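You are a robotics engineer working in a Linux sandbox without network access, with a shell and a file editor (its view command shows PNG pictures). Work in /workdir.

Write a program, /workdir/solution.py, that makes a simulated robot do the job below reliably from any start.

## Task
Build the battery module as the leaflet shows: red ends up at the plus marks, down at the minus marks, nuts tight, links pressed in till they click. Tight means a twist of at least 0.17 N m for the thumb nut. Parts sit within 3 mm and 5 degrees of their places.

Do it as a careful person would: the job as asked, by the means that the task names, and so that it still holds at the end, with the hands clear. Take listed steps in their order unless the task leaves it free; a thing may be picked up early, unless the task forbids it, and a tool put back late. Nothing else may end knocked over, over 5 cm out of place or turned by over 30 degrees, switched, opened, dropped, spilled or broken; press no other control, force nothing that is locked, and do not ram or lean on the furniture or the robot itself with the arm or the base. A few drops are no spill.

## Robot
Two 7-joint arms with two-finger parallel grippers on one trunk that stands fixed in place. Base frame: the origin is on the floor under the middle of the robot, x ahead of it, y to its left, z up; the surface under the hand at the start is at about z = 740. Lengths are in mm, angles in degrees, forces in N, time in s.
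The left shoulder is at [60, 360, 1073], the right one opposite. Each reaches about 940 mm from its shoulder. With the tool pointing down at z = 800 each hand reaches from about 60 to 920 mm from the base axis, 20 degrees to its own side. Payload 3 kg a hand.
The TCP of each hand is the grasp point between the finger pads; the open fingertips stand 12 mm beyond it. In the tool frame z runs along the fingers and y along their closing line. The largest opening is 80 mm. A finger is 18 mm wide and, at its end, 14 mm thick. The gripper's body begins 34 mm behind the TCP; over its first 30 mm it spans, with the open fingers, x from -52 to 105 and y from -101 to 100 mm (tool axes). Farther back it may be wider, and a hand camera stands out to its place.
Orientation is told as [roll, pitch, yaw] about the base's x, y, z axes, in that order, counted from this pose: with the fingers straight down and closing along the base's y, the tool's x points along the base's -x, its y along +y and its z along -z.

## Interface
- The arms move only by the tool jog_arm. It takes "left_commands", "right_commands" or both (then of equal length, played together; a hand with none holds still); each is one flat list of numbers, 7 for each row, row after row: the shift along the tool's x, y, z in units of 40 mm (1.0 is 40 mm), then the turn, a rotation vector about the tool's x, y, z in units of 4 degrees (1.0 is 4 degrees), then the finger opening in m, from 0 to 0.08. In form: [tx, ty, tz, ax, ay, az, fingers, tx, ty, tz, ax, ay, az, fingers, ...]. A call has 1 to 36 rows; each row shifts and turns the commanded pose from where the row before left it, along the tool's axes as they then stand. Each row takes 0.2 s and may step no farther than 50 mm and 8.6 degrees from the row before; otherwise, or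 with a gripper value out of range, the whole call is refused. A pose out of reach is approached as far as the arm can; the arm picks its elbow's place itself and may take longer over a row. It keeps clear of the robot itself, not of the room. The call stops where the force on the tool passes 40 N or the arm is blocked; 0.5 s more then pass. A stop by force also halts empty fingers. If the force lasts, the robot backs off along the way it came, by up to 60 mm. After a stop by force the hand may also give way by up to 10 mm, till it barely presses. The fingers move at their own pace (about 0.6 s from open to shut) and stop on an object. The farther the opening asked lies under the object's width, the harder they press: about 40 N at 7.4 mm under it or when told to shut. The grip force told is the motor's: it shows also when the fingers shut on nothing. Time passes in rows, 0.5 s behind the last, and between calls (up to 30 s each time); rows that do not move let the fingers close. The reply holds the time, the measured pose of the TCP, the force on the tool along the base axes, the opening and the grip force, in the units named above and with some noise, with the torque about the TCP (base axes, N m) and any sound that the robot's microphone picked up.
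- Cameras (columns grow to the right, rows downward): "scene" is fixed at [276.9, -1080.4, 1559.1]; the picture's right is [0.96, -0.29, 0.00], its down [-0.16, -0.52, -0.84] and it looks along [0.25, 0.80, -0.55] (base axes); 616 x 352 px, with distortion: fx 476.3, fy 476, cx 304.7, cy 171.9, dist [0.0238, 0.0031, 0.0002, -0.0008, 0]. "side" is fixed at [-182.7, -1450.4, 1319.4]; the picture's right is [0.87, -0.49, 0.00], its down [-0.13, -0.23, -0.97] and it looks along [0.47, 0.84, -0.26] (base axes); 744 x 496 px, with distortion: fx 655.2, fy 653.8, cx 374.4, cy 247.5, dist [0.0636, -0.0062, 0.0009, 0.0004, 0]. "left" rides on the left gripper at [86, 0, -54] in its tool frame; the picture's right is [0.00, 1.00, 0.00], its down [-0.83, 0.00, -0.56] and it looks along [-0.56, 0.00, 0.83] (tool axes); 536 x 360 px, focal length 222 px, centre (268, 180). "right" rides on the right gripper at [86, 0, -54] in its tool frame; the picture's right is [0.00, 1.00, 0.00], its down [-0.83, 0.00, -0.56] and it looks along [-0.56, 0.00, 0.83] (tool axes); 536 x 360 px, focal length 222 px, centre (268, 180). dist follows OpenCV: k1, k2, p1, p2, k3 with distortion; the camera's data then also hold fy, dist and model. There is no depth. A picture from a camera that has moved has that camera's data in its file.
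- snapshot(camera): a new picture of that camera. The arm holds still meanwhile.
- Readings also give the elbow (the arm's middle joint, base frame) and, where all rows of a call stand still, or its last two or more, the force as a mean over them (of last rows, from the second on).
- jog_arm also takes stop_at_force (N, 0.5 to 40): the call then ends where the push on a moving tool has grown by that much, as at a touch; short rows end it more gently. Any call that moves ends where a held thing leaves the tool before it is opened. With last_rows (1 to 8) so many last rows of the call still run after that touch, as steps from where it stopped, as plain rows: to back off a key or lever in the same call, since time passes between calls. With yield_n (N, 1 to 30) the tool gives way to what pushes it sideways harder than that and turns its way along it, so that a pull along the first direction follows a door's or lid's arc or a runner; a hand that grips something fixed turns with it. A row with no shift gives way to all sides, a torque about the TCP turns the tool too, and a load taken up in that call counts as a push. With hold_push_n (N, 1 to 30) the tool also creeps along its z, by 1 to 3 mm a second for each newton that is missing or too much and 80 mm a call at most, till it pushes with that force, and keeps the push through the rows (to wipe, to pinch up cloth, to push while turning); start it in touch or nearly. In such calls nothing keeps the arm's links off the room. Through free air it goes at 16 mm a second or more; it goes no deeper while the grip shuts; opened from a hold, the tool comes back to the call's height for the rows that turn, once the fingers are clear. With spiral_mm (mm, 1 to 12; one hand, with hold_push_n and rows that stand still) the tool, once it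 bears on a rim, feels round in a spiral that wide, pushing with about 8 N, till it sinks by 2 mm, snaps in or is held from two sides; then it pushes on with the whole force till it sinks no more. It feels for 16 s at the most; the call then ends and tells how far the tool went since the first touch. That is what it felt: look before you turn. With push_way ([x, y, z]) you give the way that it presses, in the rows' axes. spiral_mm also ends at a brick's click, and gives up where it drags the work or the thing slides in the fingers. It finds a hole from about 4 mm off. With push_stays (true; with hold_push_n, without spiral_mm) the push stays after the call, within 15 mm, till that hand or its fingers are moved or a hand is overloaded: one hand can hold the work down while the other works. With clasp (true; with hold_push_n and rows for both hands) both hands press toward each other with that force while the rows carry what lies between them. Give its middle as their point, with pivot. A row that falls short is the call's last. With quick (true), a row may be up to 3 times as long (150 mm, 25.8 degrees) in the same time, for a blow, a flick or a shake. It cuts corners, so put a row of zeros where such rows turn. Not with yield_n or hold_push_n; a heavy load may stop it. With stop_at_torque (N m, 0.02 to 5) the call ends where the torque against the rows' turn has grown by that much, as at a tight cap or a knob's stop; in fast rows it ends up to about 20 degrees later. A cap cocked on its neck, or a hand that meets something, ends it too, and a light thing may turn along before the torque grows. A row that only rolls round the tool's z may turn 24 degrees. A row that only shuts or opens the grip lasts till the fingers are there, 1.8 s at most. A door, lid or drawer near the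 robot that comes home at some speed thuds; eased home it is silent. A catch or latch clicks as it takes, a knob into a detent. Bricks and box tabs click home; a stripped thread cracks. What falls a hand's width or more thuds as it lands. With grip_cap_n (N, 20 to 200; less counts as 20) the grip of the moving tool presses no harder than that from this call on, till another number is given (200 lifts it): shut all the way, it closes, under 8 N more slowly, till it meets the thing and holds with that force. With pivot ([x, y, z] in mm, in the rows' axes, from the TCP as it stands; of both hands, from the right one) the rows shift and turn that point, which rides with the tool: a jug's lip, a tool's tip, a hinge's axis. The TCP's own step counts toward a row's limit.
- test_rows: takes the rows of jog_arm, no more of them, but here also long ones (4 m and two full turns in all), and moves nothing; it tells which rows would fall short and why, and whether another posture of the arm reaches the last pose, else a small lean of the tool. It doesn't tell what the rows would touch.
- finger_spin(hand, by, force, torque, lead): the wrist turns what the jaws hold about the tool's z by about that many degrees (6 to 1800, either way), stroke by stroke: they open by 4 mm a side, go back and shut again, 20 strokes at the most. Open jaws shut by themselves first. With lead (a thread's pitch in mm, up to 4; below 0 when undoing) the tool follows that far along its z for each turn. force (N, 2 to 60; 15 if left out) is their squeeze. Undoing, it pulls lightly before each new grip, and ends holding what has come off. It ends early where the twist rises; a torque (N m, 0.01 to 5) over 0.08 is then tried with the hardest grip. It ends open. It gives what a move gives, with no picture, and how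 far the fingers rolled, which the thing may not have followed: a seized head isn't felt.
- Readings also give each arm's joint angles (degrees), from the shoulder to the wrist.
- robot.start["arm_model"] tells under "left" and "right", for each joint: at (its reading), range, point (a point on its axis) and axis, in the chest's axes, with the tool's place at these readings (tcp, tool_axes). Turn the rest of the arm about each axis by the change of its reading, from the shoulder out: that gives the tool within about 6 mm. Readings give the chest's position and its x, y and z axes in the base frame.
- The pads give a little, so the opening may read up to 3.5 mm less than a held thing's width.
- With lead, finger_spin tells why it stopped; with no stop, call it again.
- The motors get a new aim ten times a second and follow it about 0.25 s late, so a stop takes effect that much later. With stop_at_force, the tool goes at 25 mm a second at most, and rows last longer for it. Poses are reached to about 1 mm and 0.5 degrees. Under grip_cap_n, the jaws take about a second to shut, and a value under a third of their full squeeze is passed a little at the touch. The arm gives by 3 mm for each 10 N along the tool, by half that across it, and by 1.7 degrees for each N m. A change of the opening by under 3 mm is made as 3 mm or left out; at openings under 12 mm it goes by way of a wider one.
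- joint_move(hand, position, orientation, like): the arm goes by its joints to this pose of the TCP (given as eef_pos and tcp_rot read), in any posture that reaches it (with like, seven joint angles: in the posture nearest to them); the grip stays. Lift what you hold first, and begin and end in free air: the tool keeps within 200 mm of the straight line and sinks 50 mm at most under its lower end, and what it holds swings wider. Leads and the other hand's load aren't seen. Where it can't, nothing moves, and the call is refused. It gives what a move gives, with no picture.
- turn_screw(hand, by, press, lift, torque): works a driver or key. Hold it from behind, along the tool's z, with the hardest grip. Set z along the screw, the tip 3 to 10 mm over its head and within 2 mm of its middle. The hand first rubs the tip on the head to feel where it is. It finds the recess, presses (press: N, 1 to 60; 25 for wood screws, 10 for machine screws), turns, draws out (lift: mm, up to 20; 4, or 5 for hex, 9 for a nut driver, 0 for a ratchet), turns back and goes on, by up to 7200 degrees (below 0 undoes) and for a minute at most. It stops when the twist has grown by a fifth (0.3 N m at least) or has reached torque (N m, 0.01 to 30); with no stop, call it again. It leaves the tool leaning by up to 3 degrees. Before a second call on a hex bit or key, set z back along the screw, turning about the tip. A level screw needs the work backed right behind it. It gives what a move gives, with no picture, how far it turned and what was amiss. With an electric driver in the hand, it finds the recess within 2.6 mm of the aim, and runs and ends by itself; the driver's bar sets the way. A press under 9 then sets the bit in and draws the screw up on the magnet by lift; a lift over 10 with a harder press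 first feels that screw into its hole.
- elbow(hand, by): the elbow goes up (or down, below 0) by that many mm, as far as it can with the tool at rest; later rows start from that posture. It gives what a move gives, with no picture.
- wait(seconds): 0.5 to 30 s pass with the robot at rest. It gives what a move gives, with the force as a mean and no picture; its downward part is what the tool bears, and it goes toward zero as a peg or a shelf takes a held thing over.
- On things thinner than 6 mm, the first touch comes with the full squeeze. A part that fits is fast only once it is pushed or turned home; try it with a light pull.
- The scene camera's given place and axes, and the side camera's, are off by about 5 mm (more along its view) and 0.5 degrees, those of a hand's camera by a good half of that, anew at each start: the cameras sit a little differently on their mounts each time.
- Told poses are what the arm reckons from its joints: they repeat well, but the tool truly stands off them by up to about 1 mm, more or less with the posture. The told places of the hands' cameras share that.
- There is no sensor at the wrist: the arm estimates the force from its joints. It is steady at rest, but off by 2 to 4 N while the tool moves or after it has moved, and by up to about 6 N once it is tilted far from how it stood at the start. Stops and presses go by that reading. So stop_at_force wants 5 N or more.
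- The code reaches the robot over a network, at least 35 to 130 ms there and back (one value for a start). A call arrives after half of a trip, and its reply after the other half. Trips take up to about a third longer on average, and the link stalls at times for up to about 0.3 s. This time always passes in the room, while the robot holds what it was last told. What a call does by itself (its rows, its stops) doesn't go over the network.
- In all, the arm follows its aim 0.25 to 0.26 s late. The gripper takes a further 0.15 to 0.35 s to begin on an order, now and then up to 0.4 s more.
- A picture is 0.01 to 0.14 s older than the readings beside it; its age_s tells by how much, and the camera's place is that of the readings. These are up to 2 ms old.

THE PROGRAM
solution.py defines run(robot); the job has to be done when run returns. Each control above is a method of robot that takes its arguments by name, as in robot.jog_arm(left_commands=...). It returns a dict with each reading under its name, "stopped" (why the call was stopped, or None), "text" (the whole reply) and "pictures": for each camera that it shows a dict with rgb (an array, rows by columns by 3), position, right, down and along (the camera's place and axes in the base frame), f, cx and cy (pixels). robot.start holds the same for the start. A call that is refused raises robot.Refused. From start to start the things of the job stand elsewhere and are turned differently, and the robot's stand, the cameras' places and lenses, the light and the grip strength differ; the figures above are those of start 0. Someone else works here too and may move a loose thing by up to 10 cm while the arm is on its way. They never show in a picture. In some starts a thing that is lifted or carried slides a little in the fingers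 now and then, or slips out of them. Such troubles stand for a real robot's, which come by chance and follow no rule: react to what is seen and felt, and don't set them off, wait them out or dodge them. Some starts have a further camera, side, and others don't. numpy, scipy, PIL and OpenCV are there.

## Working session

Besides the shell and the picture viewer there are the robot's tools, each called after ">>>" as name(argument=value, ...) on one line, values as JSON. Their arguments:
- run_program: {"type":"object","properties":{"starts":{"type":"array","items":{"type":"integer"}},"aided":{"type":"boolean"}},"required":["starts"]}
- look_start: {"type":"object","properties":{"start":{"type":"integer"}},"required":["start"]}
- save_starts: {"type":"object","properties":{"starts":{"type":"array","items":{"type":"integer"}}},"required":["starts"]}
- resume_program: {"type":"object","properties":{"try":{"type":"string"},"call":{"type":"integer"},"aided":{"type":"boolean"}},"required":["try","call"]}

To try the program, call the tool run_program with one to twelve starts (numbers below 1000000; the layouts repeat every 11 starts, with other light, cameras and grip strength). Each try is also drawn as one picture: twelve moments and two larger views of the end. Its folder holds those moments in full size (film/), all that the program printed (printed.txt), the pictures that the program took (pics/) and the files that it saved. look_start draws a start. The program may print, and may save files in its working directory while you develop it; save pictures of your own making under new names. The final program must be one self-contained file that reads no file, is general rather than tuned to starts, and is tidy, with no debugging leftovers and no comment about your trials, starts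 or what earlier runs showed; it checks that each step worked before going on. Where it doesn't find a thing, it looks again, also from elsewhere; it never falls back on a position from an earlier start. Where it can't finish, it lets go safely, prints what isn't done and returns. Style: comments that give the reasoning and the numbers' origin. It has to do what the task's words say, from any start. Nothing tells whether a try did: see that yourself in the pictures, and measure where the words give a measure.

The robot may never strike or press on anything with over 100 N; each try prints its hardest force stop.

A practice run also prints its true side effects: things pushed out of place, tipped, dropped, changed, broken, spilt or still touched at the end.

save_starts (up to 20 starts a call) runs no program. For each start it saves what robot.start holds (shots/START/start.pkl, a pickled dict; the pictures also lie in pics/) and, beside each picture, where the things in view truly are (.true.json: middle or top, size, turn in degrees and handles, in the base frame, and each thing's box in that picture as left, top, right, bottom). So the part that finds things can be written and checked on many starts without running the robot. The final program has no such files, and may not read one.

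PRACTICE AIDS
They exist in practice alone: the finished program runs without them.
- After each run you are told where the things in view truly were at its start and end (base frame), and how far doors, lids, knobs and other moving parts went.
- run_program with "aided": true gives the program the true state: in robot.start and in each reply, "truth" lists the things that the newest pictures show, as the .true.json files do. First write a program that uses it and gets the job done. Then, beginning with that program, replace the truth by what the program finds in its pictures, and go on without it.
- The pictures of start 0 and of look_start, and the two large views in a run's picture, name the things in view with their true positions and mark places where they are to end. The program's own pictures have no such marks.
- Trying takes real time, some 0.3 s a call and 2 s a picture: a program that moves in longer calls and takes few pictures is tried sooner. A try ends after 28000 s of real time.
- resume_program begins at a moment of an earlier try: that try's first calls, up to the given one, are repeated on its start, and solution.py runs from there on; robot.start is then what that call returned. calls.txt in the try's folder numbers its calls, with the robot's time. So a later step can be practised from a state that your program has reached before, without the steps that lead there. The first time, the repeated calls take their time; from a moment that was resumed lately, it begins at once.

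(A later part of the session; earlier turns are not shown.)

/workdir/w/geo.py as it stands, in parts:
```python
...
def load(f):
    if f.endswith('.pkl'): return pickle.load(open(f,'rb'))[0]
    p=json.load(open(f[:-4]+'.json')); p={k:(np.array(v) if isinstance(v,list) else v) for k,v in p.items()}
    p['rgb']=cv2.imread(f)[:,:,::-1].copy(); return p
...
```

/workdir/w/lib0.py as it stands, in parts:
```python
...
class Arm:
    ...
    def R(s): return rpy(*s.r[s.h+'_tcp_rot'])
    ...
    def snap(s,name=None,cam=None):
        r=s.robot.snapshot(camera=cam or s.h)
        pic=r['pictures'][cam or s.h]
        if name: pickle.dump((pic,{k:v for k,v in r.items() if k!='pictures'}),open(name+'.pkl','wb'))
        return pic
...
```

```bash
cd /workdir; f=$(ls -d runs/* | tail -1); head -32 $f/printed.txt | cut -c1-110; grep -A1 STOPPED $f/printed.txt | grep -v "STOPPED\|^--"
```

```text
left go [ 450  420 1050] [0. 0. 0.] -> [ 449.5  419.5 1049.6] [0.0, -0.2, 0.0] F [1.4, -0.7, 3.3] w 80.0 0.0 t
right go [ 520 -450  860] [0. 0. 0.] -> [ 519.8 -450.5  859.8] [0.2, -0.1, 0.0] F [1.9, 0.2, -1.3] w 20.2 0.0 
[0, 0, 0] [0.4 0.2 0.3] [0.1, 0.0, -0.1] [2.0, -0.2, -1.1]
[0, 0, 0] [0.  0.1 0. ] [0.1, 0.0, -0.1] [2.0, -0.3, -1.1]
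[0.3, 0, 0] [0. 0. 0.] [0.1, 0.0, -0.1] [2.0, -0.3, -1.1]
[0.3, 0, 0] [0. 0. 0.] [0.1, 0.0, -0.1] [2.0, -0.2, -1.1]
[0.3, 0, 0] [ 0.8  0.4 -0.1] [0.1, 0.0, 0.0] [1.3, 0.5, -2.1]
[-0.3, 0, 0] [ 0.  -0.1  0. ] [0.1, 0.0, -0.1] [1.4, 0.4, -2.1]
[-0.3, 0, 0] [0. 0. 0.] [0.1, 0.0, -0.1] [1.3, 0.5, -2.0]
[-1, 0, 0] [-1.2 -0.6  0. ] [0.1, 0.0, -0.1] [0.9, 0.0, -2.2]
[1, 0, 0] [0.5 0.6 0.1] [0.1, 0.0, 0.0] [1.6, -0.3, -2.3]
[0, 0.5, 0] [0. 0. 0.] [0.1, 0.0, -0.1] [1.6, -0.4, -2.4]
[0, 0.5, 0] [ 0.2  1.3 -0.2] [0.1, 0.0, 0.0] [-0.5, -0.9, -2.7]
[0, -0.5, 0] [ 0.  -1.4  0.1] [0.1, 0.0, -0.1] [0.9, -0.5, -2.2]
[0, 0, 1] [-0.3 -0.1  1. ] [0.1, 0.0, -0.1] [1.1, -0.7, -2.3]
[0, 0, -1] [ 0.1 -0.1 -1. ] [0.1, 0.0, -0.1] [1.3, -0.1, -1.7]
right go [ 520 -450  860] [0. 0. 0.] -> [ 519.8 -449.2  859.8] [0.1, 0.0, 0.0] F [1.5, -0.2, -1.4] w 20.2 0.1 
   wait [ 519.7 -449.3  859.9] [0.1, 0.0, -0.1]
right go [ 520 -450  860] [0. 0. 0.] -> [ 520.3 -450.1  860. ] [0.1, 0.0, -0.1] F [0.7, 0.0, -2.0] w 20.2 0.0 
right go [ 520 -450  860] [0. 0. 0.] -> [ 520.3 -450.2  859.9] [0.1, 0.0, 0.4] F [1.1, -1.1, -1.8] w 20.2 0.1 
right go [ 560 -450  860] [0. 0. 0.] -> [ 559.8 -449.5  860.4] [-0.4, 0.1, 0.1] F [0.9, -1.4, -0.9] w 20.2 0.1
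   wait [ 559.9 -449.7  859.5] [-0.4, 0.0, 0.1]
right go [ 560 -450  860] [0. 0. 0.] -> [ 559.8 -449.7  860.5] [-0.4, 0.0, 0.1] F [1.5, -1.7, -1.1] w 20.2 0.0
right go [ 560 -450  860] [0. 0. 0.] -> [ 559.9 -450.6  860.6] [0.3, -0.2, -0.4] F [1.2, -2.1, -0.3] w 20.2 0.
right go [ 520 -450  860] [0. 0. 0.] -> [ 520.3 -449.9  859.2] [0.0, 0.2, 0.1] F [0.2, -0.1, -0.9] w 20.2 0.1 
   wait [ 520.6 -449.7  859.3] [0.0, 0.3, 0.1]
right go [ 520 -450  860] [0. 0. 0.] -> [ 519.9 -450.2  860.7] [0.3, -0.1, 0.1] F [1.2, -0.8, -0.9] w 20.2 0.1
right go [ 520 -450  860] [0. 0. 0.] -> [ 519.8 -450.1  859.2] [-0.4, 0.0, 0.1] F [1.1, -0.2, -1.3] w 20.2 0.0
right go [ 560 -450  860] [0. 0. 0.] -> [ 560.  -450.5  860.6] [0.1, 0.4, 0.1] F [-0.1, 0.5, -0.3] w 20.2 0.1 
   wait [ 559.9 -450.1  859.9] [0.0, 0.2, 0.1]
right go [ 560 -450  860] [0. 0. 0.] -> [ 559.7 -450.2  859.9] [0.3, -0.2, 0.0] F [0.6, 0.1, -0.8] w 20.2 0.0 
right go [ 560 -450  860] [0. 0. 0.] -> [ 560.5 -449.9  860.1] [0.0, 0.2, -0.5] F [1.5, 0.5, -0.7] w 20.2 0.1 
right go [ 520 -450  750] [ 0. 25. 90.] -> [ 519.9 -449.7  755.1] [0.0, 25.1, 89.8] F [1.1, -0.6, 0.9] w 20.2 0.1 t 39.2 J [4.0, 28.0, -12.5, 136.4, -57.0, 23.0, -42.5]
right go [ 520 -450  750] [-0. 35. 90.] -> [ 520.6 -450.   755.1] [0.2, 35.0, 90.3] F [1.6, -2.6, 0.4] w 20.2 0.0 t 47.9 J [6.3, 29.2, -10.8, 134.3, -65.6, 33.0, -32.2]
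right go [ 520 -450  750] [-0. 45. 90.] -> [ 519.4 -450.1  754.9] [0.4, 45.0, 90.2] F [3.4, -0.5, 1.8] w 20.2 0.0 t 56.4 J [9.2, 31.3, -9.3, 132.3, -69.7, 43.4, -25.3]
right go [ 520 -450  750] [  0. -45.  90.] -> [ 520.2 -450.8  773.2] [-0.3, -45.1, 90.2] F [1.0, 0.5, -2.2] w 20.2 0.1 t 65.3 J [-33.4, 32.0, 10.2, 126.3, 45.8, 53.3, -152.2]
right go [ 520 -450  750] [  0. -55.  90.] -> [ 520.6 -450.4  790. ] [0.3, -54.9, 89.6] F [0.4, 0.0, -1.9] w 20.2 0.1 t 70.4 J [-36.8, 33.8, 10.4, 122.9, 47.1, 64.3, -153.6]
right go [ 520 -450  800] [ -0. -62.  90.] -> [ 519.6 -448.9  804.4] [0.5, -62.2, 90.0] F [0.7, 2.0, 0.8] w 20.2 0.1 t 73.5 J [-39.3, 35.4, 10.9, 120.3, 47.5, 72.2, -154.2]
right go [ 520 -450  750] [ -0. -62.  90.] -> [ 519.5 -449.2  804.5] [0.4, -62.2, 90.1] F [1.5, -1.0, -1.4] w 20.2 0.2 t 74.5 J [-39.3, 35.4, 10.9, 120.3, 47.5, 72.2, -154.3]
right go [ 520 -450  800] [  0. -70.  90.] -> [ 519.5 -449.7  818.8] [0.4, -69.9, 89.2] F [1.0, -1.0, -3.0] w 20.2 0.0 t 77.5 J [-42.1, 37.3, 11.6, 118.2, 49.3, 79.5, -154.8]
right go [ 520 -450  750] [  0. -70.  90.] -> [ 520.2 -450.4  818.9] [0.2, -70.1, 89.3] F [0.7, -1.2, -2.9] w 20.2 0.0 t 78.3 J [-42.2, 37.5, 11.6, 118.0, 49.2, 79.7, -154.8]
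```

```bash
cd /workdir
cat > w/fit0.py <<'E'
import numpy as np, cv2, pickle
from scipy.spatial.transform import Rotation as Rot
from scipy.ndimage import map_coordinates
R0=np.diag([-1.,1.,-1.])
def rpy(r=0,p=0,y=0): return Rot.from_euler('xyz',[r,p,y],degrees=True).as_matrix()@R0
def rotv(v): return Rot.from_rotvec(np.radians(v)).as_matrix()
class View:
    def __init__(s,pic,r,hand):
        s.rgb=pic['rgb'].astype(np.float32); s.f=pic['f']; s.c=np.array([pic['cx'],pic['cy']])-0.5
        s.C=np.array(pic['position'],float); s.A=np.array([pic['right'],pic['down'],pic['along']],float)
        s.p=np.array(r[hand+'_eef_pos'],float); s.R=rpy(*r[hand+'_tcp_rot']); s.w=r[hand+'_gripper_width']
    def project(s,X,m=np.zeros(6)):
        d=(X-s.C-s.R@m[:3])@s.A.T@rotv(m[3:])
        return s.c+s.f*d[:,:2]/d[:,2:]
def ring(c,r,n=32):
    a=np.arange(n)*2*np.pi/n
    return np.array(c,float)+r*np.c_[np.cos(a),np.sin(a),0*a]
def cyl(x,y,z0,z1,r): return np.vstack([ring([x,y,z0],r),ring([x,y,z1],r)])
def box(x,y,z): return np.array([[a,b,c] for a in x for b in y for c in z],float)
def samples(polys,step=2.):
    out=[];o=0
    hulls=[cv2.convexHull(p.astype(np.float32),returnPoints=False).ravel() for p in polys]
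    for k,(p,h) in enumerate(zip(polys,hulls)):
        a,b=h,np.roll(h,-1); e=p[b]-p[a]; L=np.linalg.norm(e,axis=1); cum=np.r_[0,np.cumsum(L)]
        s=np.arange(step/2,cum[-1],step); i=np.searchsorted(cum,s,side='right')-1; t=(s-cum[i])/L[i]
        q=p[a[i]]+t[:,None]*e[i]; n=np.c_[e[i,1],-e[i,0]]/L[i,None]
        n*=np.sign(np.sum(n*(q-p[h].mean(0)),1))[:,None]
        keep=(L[i]<6)|((t*L[i]>1.5)&((1-t)*L[i]>1.5))
        for j,(p2,h2) in enumerate(zip(polys,hulls)):
            if j!=k:
                c=p2[h2].astype(np.float32)
                keep&=np.array([cv2.pointPolygonTest(c,(float(u),float(v)),True)<-1 for u,v in q+n])
        out.append((a[i][keep]+o,b[i][keep]+o,t[keep],n[keep])); o+=len(p)
    return [np.concatenate(z) for z in zip(*out)]
def search(F,q,n,reach):
    t=np.arange(-reach-1,reach+1.01,.25)
    P=q[:,None]+t[None,:,None]*n[:,None]
    v=map_coordinates(F,[P[...,1],P[...,0]],order=3,mode='constant',cval=np.nan,prefilter=False)
    g=v[:,:-4]-v[:,4:]; tt=t[2:-2]
    ok=~np.isnan(g).any(1); g=np.nan_to_num(g)
    k=np.argmax(g*np.exp(-.5*(tt/reach)**2),1); k=np.clip(k,2,len(tt)-3); r=np.arange(len(k))
    for _ in range(2): k=np.clip(k+(g[r,k+1]>g[r,k])-(g[r,k-1]>g[r,k]),2,len(tt)-3)
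    a,b,c=g[r,k-1],g[r,k],g[r,k+1]
    d=tt[k]+.25*np.clip(.5*(a-c)/np.minimum(a-2*b+c,-1e-9),-1,1)
    return d,np.where(ok&(b>=a)&(b>=c),b,0)
def fit(groups,x0,sig,reach=(6,4,3,2,2),dbg=None,px=0.5):
    """groups: list of (feature image, fn(x)->list of 2D polys, min gradient, keep fn or None)"""
    x0=np.array(x0,float);x=x0.copy();sig=np.array(sig,float)
    for rc in reach:
        J=[];D=[];info=[]
        for F,fn,mg,kf in groups:
            polys=fn(x); a,b,t,n=samples(polys); V=np.vstack(polys); t=t[:,None]
            q=V[a]*(1-t)+V[b]*t
            d,g=search(F,q,n,rc); ok=g>mg
            if kf: ok&=kf(q,n)
            j=[]
            for k in range(len(x)):
                e=x.copy();e[k]+=.01; dV=(np.vstack(fn(e))-V)/.01
                j.append(np.sum((dV[a]*(1-t)+dV[b]*t)*n,1))
            J.append(np.array(j).T[ok]);D.append(d[ok]);info.append((q[ok],n[ok],d[ok],q))
        J=np.vstack(J);D=np.concatenate(D);dx=np.zeros(len(x))
        for it in range(8):
            r=D-J@dx; sc=max(.3,1.5*np.median(abs(r)))
            w=1/(1+(r/sc)**2)/px**2
            H=J.T@(J*w[:,None])+np.diag(sig**-2)
            dx=np.linalg.solve(H,J.T@(w*D)+(x0-x)/sig**2)
        x+=dx
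    return x,np.sqrt(np.diag(np.linalg.inv(H))),np.median(abs(D-J@dx)),info
def draw(rgb,infos,sc=3,crop=None):
    im=cv2.resize(rgb[:,:,::-1].astype(np.uint8),None,fx=sc,fy=sc,interpolation=cv2.INTER_CUBIC)
    for q,n,d,al in infos:
        for p in al: cv2.circle(im,tuple(np.round((p+.5)*sc-.5).astype(int)),0,(255,0,255),-1)
        for p in q+n*d[:,None]: cv2.circle(im,tuple(np.round((p+.5)*sc-.5).astype(int)),0,(0,255,0),-1)
    im=cv2.rotate(im,cv2.ROTATE_180)
    if crop: im=im[crop[1]*sc:crop[3]*sc,crop[0]*sc:crop[2]*sc]
    return im
def lv(f,hand='right'):
    p,r=pickle.load(open(f,'rb')); return View(p,r,hand)
E
cat > w/t.py <<'E'
import sys; sys.path.insert(0,'w')
from fit0 import *
np.set_printoptions(precision=2,suppress=True,linewidth=150)
fs=['runs/003_start1/'+n+'.pkl' for n in 'y0 y1 y2 y3 y4 y5 s1 s2'.split()]+['runs/002_start1/hold%d.pkl'%i for i in range(3)]
V=[lv(f) for f in fs]
names='cx cy cz rx ry rz hx hy yaw markx markz markw markh pitch pockz pockr'.split()
x0=[0,0,0,0,0,0,670,50,0,-31,746,10,10,26,766,11.5]; sig=[3,3,3,.5,.5,.5,5,5,1,3,3,1,1,.3,3,1]
def W(x,P): return P@rotv([0,0,x[8]]).T+[x[6],x[7],0]
G=[]
for v in V:
    g=v.rgb.mean(2); red=v.rgb[...,0]-v.rgb[...,2]
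    def mk(x,ks,v=v): return [v.project(W(x,box([x[9]-x[11],x[9]+x[11]],[(2.5-k)*x[13]-x[12],(2.5-k)*x[13]+x[12]],[x[10]])),x[:6]) for k in ks]
    G.append((g,lambda x,mk=mk:mk(x,(1,3,5)),12,None))
    G.append((-v.rgb[...,1],lambda x,mk=mk:mk(x,(0,2,4)),12,None))
    G.append((-g,lambda x,v=v:[v.project(W(x,ring([0,(2.5-k)*x[13],x[14]],x[15])),x[:6]) for k in range(6)],2,None))
x,s,m,info=fit(G,x0,sig)
for a in zip(names,x,s): print('%s %.2f %.2f'%a)
print(m,[round(float(np.median(abs(i[2]))),2) for i in info if len(i[2])])
ims=[cv2.resize(draw(V[k].rgb,info[3*k:3*k+3],2),None,fx=1,fy=1)[150:600,150:950] for k in (0,2,4,8)]
cv2.imwrite('w/o.png',np.vstack([np.hstack(ims[:2]),np.hstack(ims[2:])]))
E
python3 w/t.py
```

```text
Traceback (most recent call last):
  File "/workdir/w/t.py", line 5, in <module>
    V=[lv(f) for f in fs]
       ~~^^^
  File "/workdir/w/fit0.py", line 78, in lv
    p,r=pickle.load(open(f,'rb')); return View(p,r,hand)
                                          ~~~~^^^^^^^^^^
  File "/workdir/w/fit0.py", line 11, in __init__
    s.p=np.array(r[hand+'_eef_pos'],float); s.R=rpy(*r[hand+'_tcp_rot']); s.w=r[hand+'_gripper_width']
                 ~^^^^^^^^^^^^^^^^^
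KeyError: 'right_eef_pos'
```

View /workdir/w/o.png

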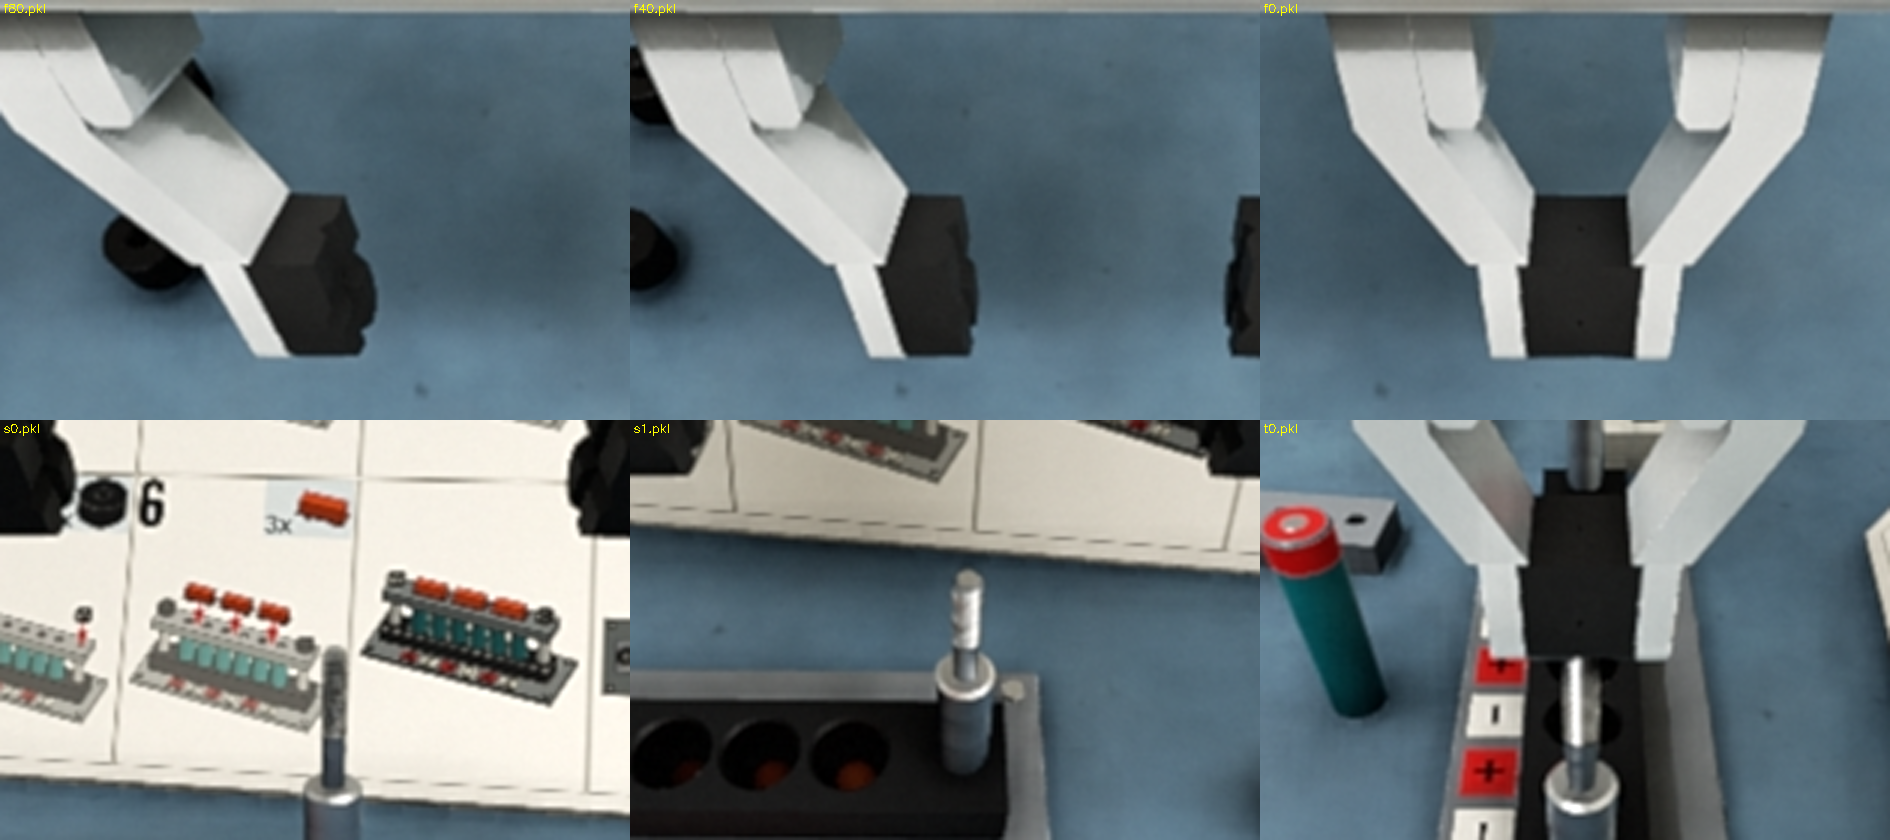

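```bash
cd /workdir; cat > w/t2.py <<'E'
import sys; sys.path.insert(0,'w')
from fit0 import *
np.set_printoptions(precision=4,suppress=True,linewidth=150)
print(pickle.load(open('runs/003_start1/y0.pkl','rb'))[1])
ims=[]
for s in range(12):
    st=pickle.load(open(f'shots/{s}/start.pkl','rb'))
    for h in ('left','right'):
        p=st['pictures'][h]; R=np.array(st['arm_model'][h]['tool_axes']).T; R2=rpy(*st[h+'_tcp_rot'])
        if s<4: print(s,h,R2.T@(p['position']-st[h+'_eef_pos']),R2.T@p['right'],R2.T@p['along'])
        ims.append(cv2.rotate(p['rgb'],cv2.ROTATE_180)[50:130,110:200])
cv2.imwrite('w/o.png',cv2.resize(np.vstack([np.hstack(ims[i:i+8]) for i in (0,8,16)]),None,fx=2,fy=2)[:,:,::-1])
E
python3 w/t2.py
```

```text
{'stopped': None, 'text': 'taken', 'taken': ''}
0 left [ 86.   -0.4 -53.4] [-0.0011  1.      0.0003] [-0.5627 -0.0008  0.8266]
0 right [ 85.9  -0.2 -53.6] [-0.0015  1.     -0.0002] [-0.5627 -0.0006  0.8266]
1 left [ 86.9068  -0.7    -53.4518] [-0.0018  1.      0.0002] [-0.5626 -0.0012  0.8267]
1 right [ 86.0988  -0.407  -53.6008] [-0.0008  1.      0.0002] [-0.5627 -0.0007  0.8267]
2 left [ 86.5062   0.1511 -53.7511] [0.0001 1.     0.0007] [-0.5613 -0.0006  0.8277]
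2 right [ 86.2  -0.5 -53.3] [ 0.0001  1.     -0.0004] [-0.5619  0.0004  0.8272]
3 left [ 85.6985  -0.6705 -53.3042] [-0.0008  1.      0.001 ] [-0.5637 -0.0013  0.826 ]
3 right [ 85.8   0.1 -53.3] [-0.0008  1.      0.0008] [-0.5637 -0.0011  0.826 ]
```

View /workdir/w/o.png

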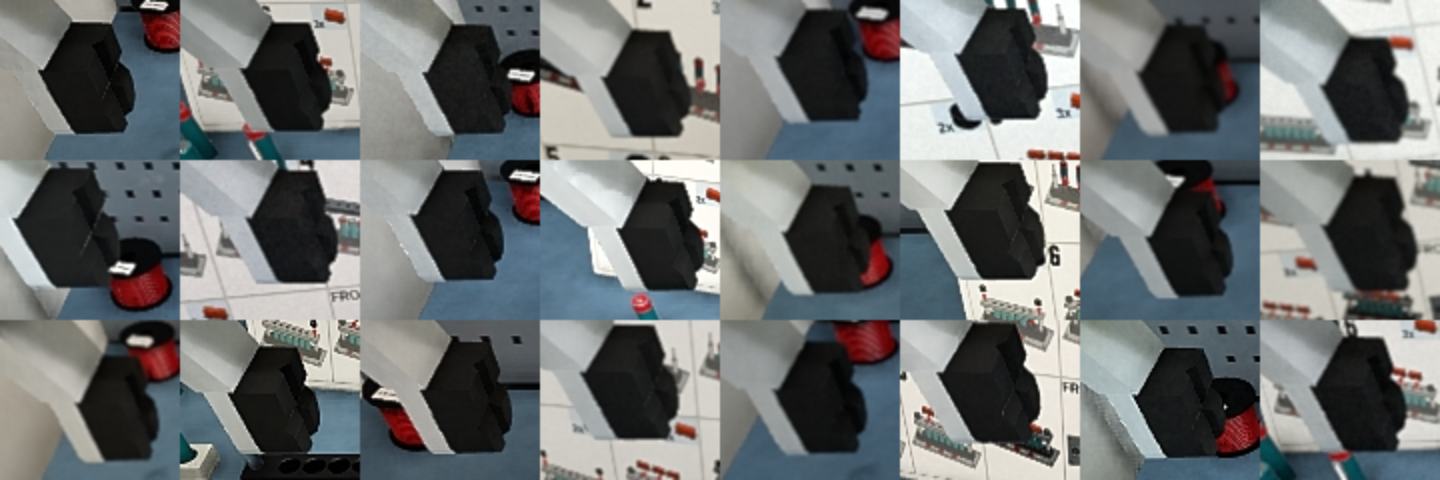

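```bash
cd /workdir; python3 - <<'E'
import re
s=open('w/fit0.py').read()
s=s.replace("""        s.p=np.array(r[hand+'_eef_pos'],float); s.R=rpy(*r[hand+'_tcp_rot']); s.w=r[hand+'_gripper_width']""",
"""        s.R=s.A.T@np.array([[0,1,0],[-.8266,0,-.5628],[-.5628,0,.8266]]); s.p=s.C-s.R@[86,0,-53.5]""")
open('w/fit0.py','w').write(s)
s=open('w/lib0.py').read()
s=s.replace("pickle.dump((pic,{k:v for k,v in r.items() if k!='pictures'})","pickle.dump((pic,{**{k:v for k,v in s.r.items() if k!='pictures'},'truth':r.get('truth')})")
open('w/lib0.py','w').write(s)
E
cat > w/t2.py <<'E'
import sys; sys.path.insert(0,'w')
from fit0 import *
import re
np.set_printoptions(precision=2,suppress=True,linewidth=150)
L=[l for l in open('runs/003_start1/printed.txt') if 'go [640  50 900]' in l][1:8]
for i,l in enumerate(L):
    m=re.search(r'-> \[(.*?)\] \[(.*?)\]',l); p=np.array(m[1].split(),float); R=rpy(*eval(m[2]))
    v=lv(f'runs/003_start1/y{i}.pkl'); print(v.p-p,R.T@(v.p-p),np.degrees(Rot.from_matrix(R.T@v.R).as_rotvec()))
E
python3 w/t2.py; python3 w/t.py
```

```text
[ 0.08 -0.08 -0.25] [-0.09  0.06  0.25] [0.04 0.04 0.15]
[-0.05 -0.33 -0.04] [-0.17 -0.28  0.04] [ 0.07 -0.01  0.06]
[ 0.05 -0.71  0.06] [-0.06 -0.71 -0.06] [0.06 0.03 0.07]
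[ 0.15 -0.63 -0.06] [ 0.34 -0.56  0.06] [0.04 0.03 0.07]
[ 0.45 -0.57  0.18] [ 0.57 -0.45 -0.18] [0.04 0.08 0.14]
[ 0.46 -0.38 -0.01] [ 0.59 -0.06  0.01] [0.02 0.04 0.14]
[ 0.32 -0.11 -0.08] [0.32 0.11 0.08] [-0.08  0.02  0.09]
cx 1.50 0.10
cy -1.53 0.10
cz -2.10 0.16
rx -0.51 0.03
ry 0.33 0.03
rz -0.41 0.02
hx 669.78 0.02
hy 49.57 0.02
yaw -0.16 0.02
markx -30.61 0.03
markz 748.34 0.15
markw 8.92 0.02
markh 9.95 0.02
pitch 25.97 0.01
pockz 770.72 0.15
pockr 11.46 0.01
0.38160892822085996 [0.34, 0.45, 0.35, 0.38, 0.44, 0.42, 0.36, 0.42, 0.39, 0.41, 0.42, 0.52, 0.34, 0.41, 0.33, 0.49, 0.26, 0.45, 0.39, 0.3, 0.52, 0.32, 0.54, 0.35, 0.36, 0.39, 0.3, 0.32, 0.27, 0.42, 0.42, 0.46, 0.27]
```

View /workdir/w/o.png

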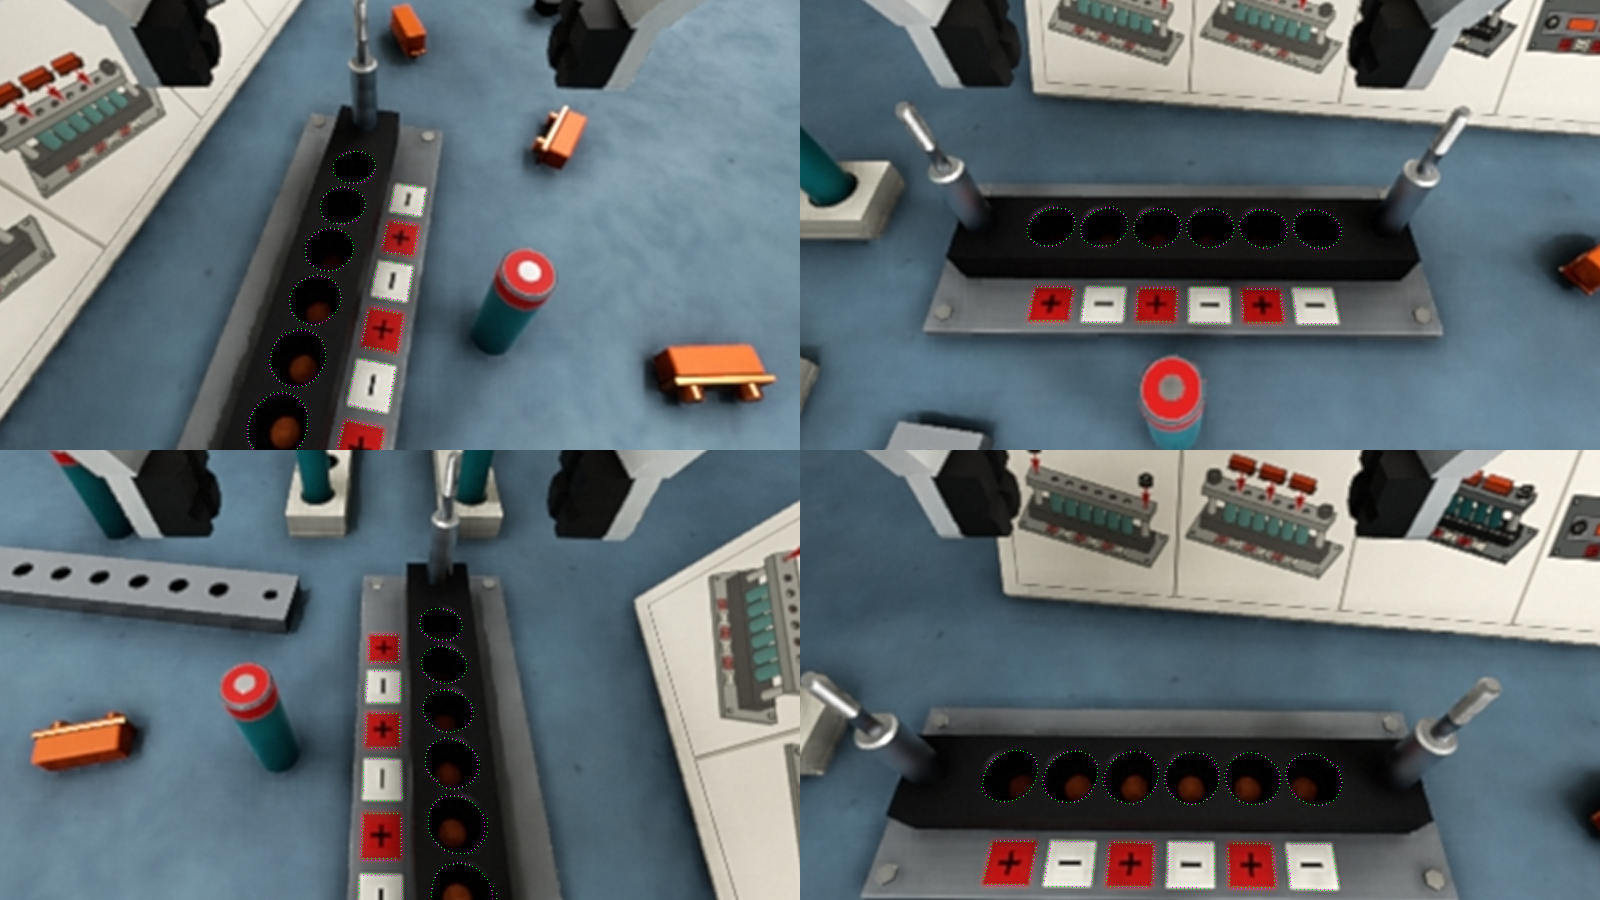

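```bash
cd /workdir
cat > w/lib1.py <<'E'
import numpy as np, cv2, pickle
from scipy.spatial.transform import Rotation as Rot
R0=np.diag([-1.,1.,-1.])
LOG=open('log.txt','w')
def log(*a): print(*a,file=LOG,flush=True)
def rpy(r=0,p=0,y=0): return Rot.from_euler('xyz',[r,p,y],degrees=True).as_matrix()@R0
def torpy(R): return Rot.from_matrix(R@R0.T).as_euler('xyz',degrees=True)
def extra(r): return ' | '.join(l for l in r['text'].split('\n') if not l.startswith(('left_','right_','chest','clock','left joints','right joints')))
class Arm:
    def __init__(s,robot,h,shared):
        s.robot=robot;s.h=h;s.sh=shared;s.grip=s.r[h+'_gripper_width'];s.sync()
    def sync(s): s.cp,s.cR=s.p,s.R
    @property
    def r(s): return s.sh['r']
    @property
    def p(s): return np.array(s.r[s.h+'_eef_pos'],float)
    @property
    def R(s): return rpy(*s.r[s.h+'_tcp_rot'])
    def rows(s,way,step=40,turn=8):
        p,R=s.cp,s.cR;out=[]
        for q,Q,g in way:
            q=np.array(q,float)
            rv=Rot.from_matrix(R.T@Q).as_rotvec()
            n=int(max(1,np.ceil(np.linalg.norm(q-p)/step),np.ceil(np.degrees(np.linalg.norm(rv))/turn)))
            d=(q-p)/n
            for i in range(n):
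                out.append([*(R.T@d/40),*(np.degrees(rv)/n/4),g/1000])
                R=R@Rot.from_rotvec(rv/n).as_matrix()
            p=q
        s.cp,s.cR=p,R
        return out
    def say(s,tag=''):
        r=s.r; log(s.h[0],tag,'->',s.p,r[s.h+'_tcp_rot'],'F',r[s.h+'_ft_force'],'M',r[s.h+'_moment'],'w',r[s.h+'_gripper_width'],r[s.h+'_finger_force'],'t',r['clock'],extra(r))
    def jog(s,rows,**k):
        for i in range(0,len(rows),36):
            r=s.robot.jog_arm(**{s.h+'_commands':[float(x) for row in rows[i:i+36] for x in row]},**k)
            s.sh['r']=r
            if r['stopped']: break
        if r['stopped'] or np.linalg.norm(s.p-s.cp)>2.5 or 'hold_push_n' in k: s.sync()
        return r
    def go(s,p=None,R=None,g=None,step=45,turn=8,still=0,q=False,**k):
        if g is not None: s.grip=g
        p=s.cp if p is None else p; R=s.cR if R is None else R
        r=s.jog(s.rows([(p,R,s.grip)],step,turn)+[[0]*6+[s.grip/1000]]*still,**k)
        if not q or r['stopped'] or extra(r): s.say(str(np.round(p,1))+str(k or ''))
        return r
    def z(s,z,**k): return s.go([*s.cp[:2],z],**k)
    def call(s,name,**k):
        r=getattr(s.robot,name)(**k); s.sh['r']=r; s.sync(); s.say(name+str(k)); return r
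    def snap(s,name=None,cam=None,near=None):
        r=s.robot.snapshot(camera=cam or s.h)
        pic=r['pictures'][cam or s.h]
        if name: pickle.dump((pic,{**{k:v for k,v in s.r.items() if k!='pictures'},'truth':r.get('truth')}),open(name+'.pkl','wb'))
        s.truth=r.get('truth')
        if near:
            th=s.truth['things'] if isinstance(s.truth,dict) else s.truth
            th=[t for t in th if near in t['name']]
            if th:
                t=min(th,key=lambda t:np.linalg.norm(s.p-t['centre'])); log('   truth',t['name'],t['centre'],t['yaw'],t['tilt'],t['foot_top_z']); return t
        return pic
def arms(robot):
    sh={'r':robot.start}
    return Arm(robot,'left',sh),Arm(robot,'right',sh)
E
cat > w/e4.py <<'E'
def run(robot):
    L,R=arms(robot)
    R.go([520,-450,900],rpy(0,0,0),g=20,q=1)
    for yaw,t in ((90,55),(90,62),(90,70)):
        Q=rpy(0,t,yaw); R.go([520,-450,860],Q,q=1)
        R.go([520,-450,810],Q,q=1,step=15)
        R.go([520,-450,750],Q,stop_at_force=5,step=3)
        R.go([520,-450,860],Q,q=1)
    R.go([520,-450,1000],rpy(),q=1)
    Q=rpy(0,0,-90)
    for i,(x,y,z,k,off) in enumerate([(586,53,810,0,(0,0)),(444,225,810,2,(1.5,0)),(560,399,810,4,(0,2.5)),(590,243,815,1,(0,0)),(700,243,815,3,(0,0)),(700,327,815,5,(0,0))]):
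        log('--- cell',i)
        L.go([x,y,930],Q,g=40,q=1); L.z(z+25,q=1); L.snap(f'pre{i}'); L.z(z-6,q=1); L.go(g=0,still=4)
        L.z(930,q=1); L.snap(f'held{i}',near='cell')
        if i==3:
            L.go([520,330,930],q=1); L.z(812,q=1); L.z(795,stop_at_force=5,step=1.5); L.go(g=40,still=3); L.z(850,q=1); L.snap('reddown',near='lith')
            L.z(804,q=1); L.go(g=0,still=4); L.z(930,q=1)
        L.go([670+off[0],115-26*k+off[1],930],q=1); L.z(842); L.snap(f'over{i}',near='lith')
        r=L.z(805,stop_at_force=8,step=2)
        if L.p[2]>825:
            L.go(still=1,hold_push_n=10,spiral_mm=4)
            r=L.z(805,stop_at_force=8,step=2)
        L.snap(f'in{i}',near='lith')
        L.go(g=36,still=3); L.z(930,q=1); L.snap(f'out{i}',near='lith')
    log('--- frame')
    L.go([472,162,900],rpy(0,0,-7),g=60,q=1); L.z(800,q=1); L.snap('fpre'); L.z(755,q=1); L.go(g=0,still=4); L.z(880,q=1); L.snap('fheld',near='frame')
    L.go([670,50,880],Q,q=1); L.z(868); L.snap('fover',near='frame')
    L.z(815,stop_at_force=8,step=2); L.snap('fin',near='frame')
    L.go(g=60,still=3); L.z(930,q=1); L.snap('fout',near='frame'); L.snap('fouts','side')
    L.go([500,400,1000],rpy(),q=1)
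E
cat w/lib1.py w/e4.py > solution.py
```

```text
(no output)
```

>>> run_program(starts=[1], aided=true)

```text
start 1: the program ran to its end; ended at 218 s after 138 calls; force stops 0; side effects: none; picture: runs/005_start1/film.png
truly, at the start (base frame, mm): lithium cell middle [444.0, 225.0, 775.0], turned 97.0 degrees; lithium cell middle [586.0, 53.0, 775.0], turned 142.0 degrees; lithium cell middle [590.0, 243.0, 780.0], turned -90.0 degrees; lithium cell middle [700.0, 327.0, 780.0], turned -90.0 degrees; lithium cell middle [560.0, 399.0, 775.0], turned 75.0 degrees; lithium cell middle [700.0, 243.0, 780.0], turned -90.0 degrees; top frame middle [472.0, 162.0, 747.0], turned -7.0 degrees; thumb nut middle [555.0, -235.0, 748.0], turned 19.0 degrees; thumb nut middle [486.0, -241.0, 748.0], turned -80.0 degrees; cell link middle [488.0, 56.0, 748.0], turned 12.0 degrees; cell link middle [552.0, -82.0, 748.0], turned -110.0 degrees; cell link middle [664.0, -170.0, 751.0], turned -62.0 degrees; leaflet middle [874.0, -62.0, 873.0], turned -96.0 degrees
truly, at the end (base frame, mm):
```

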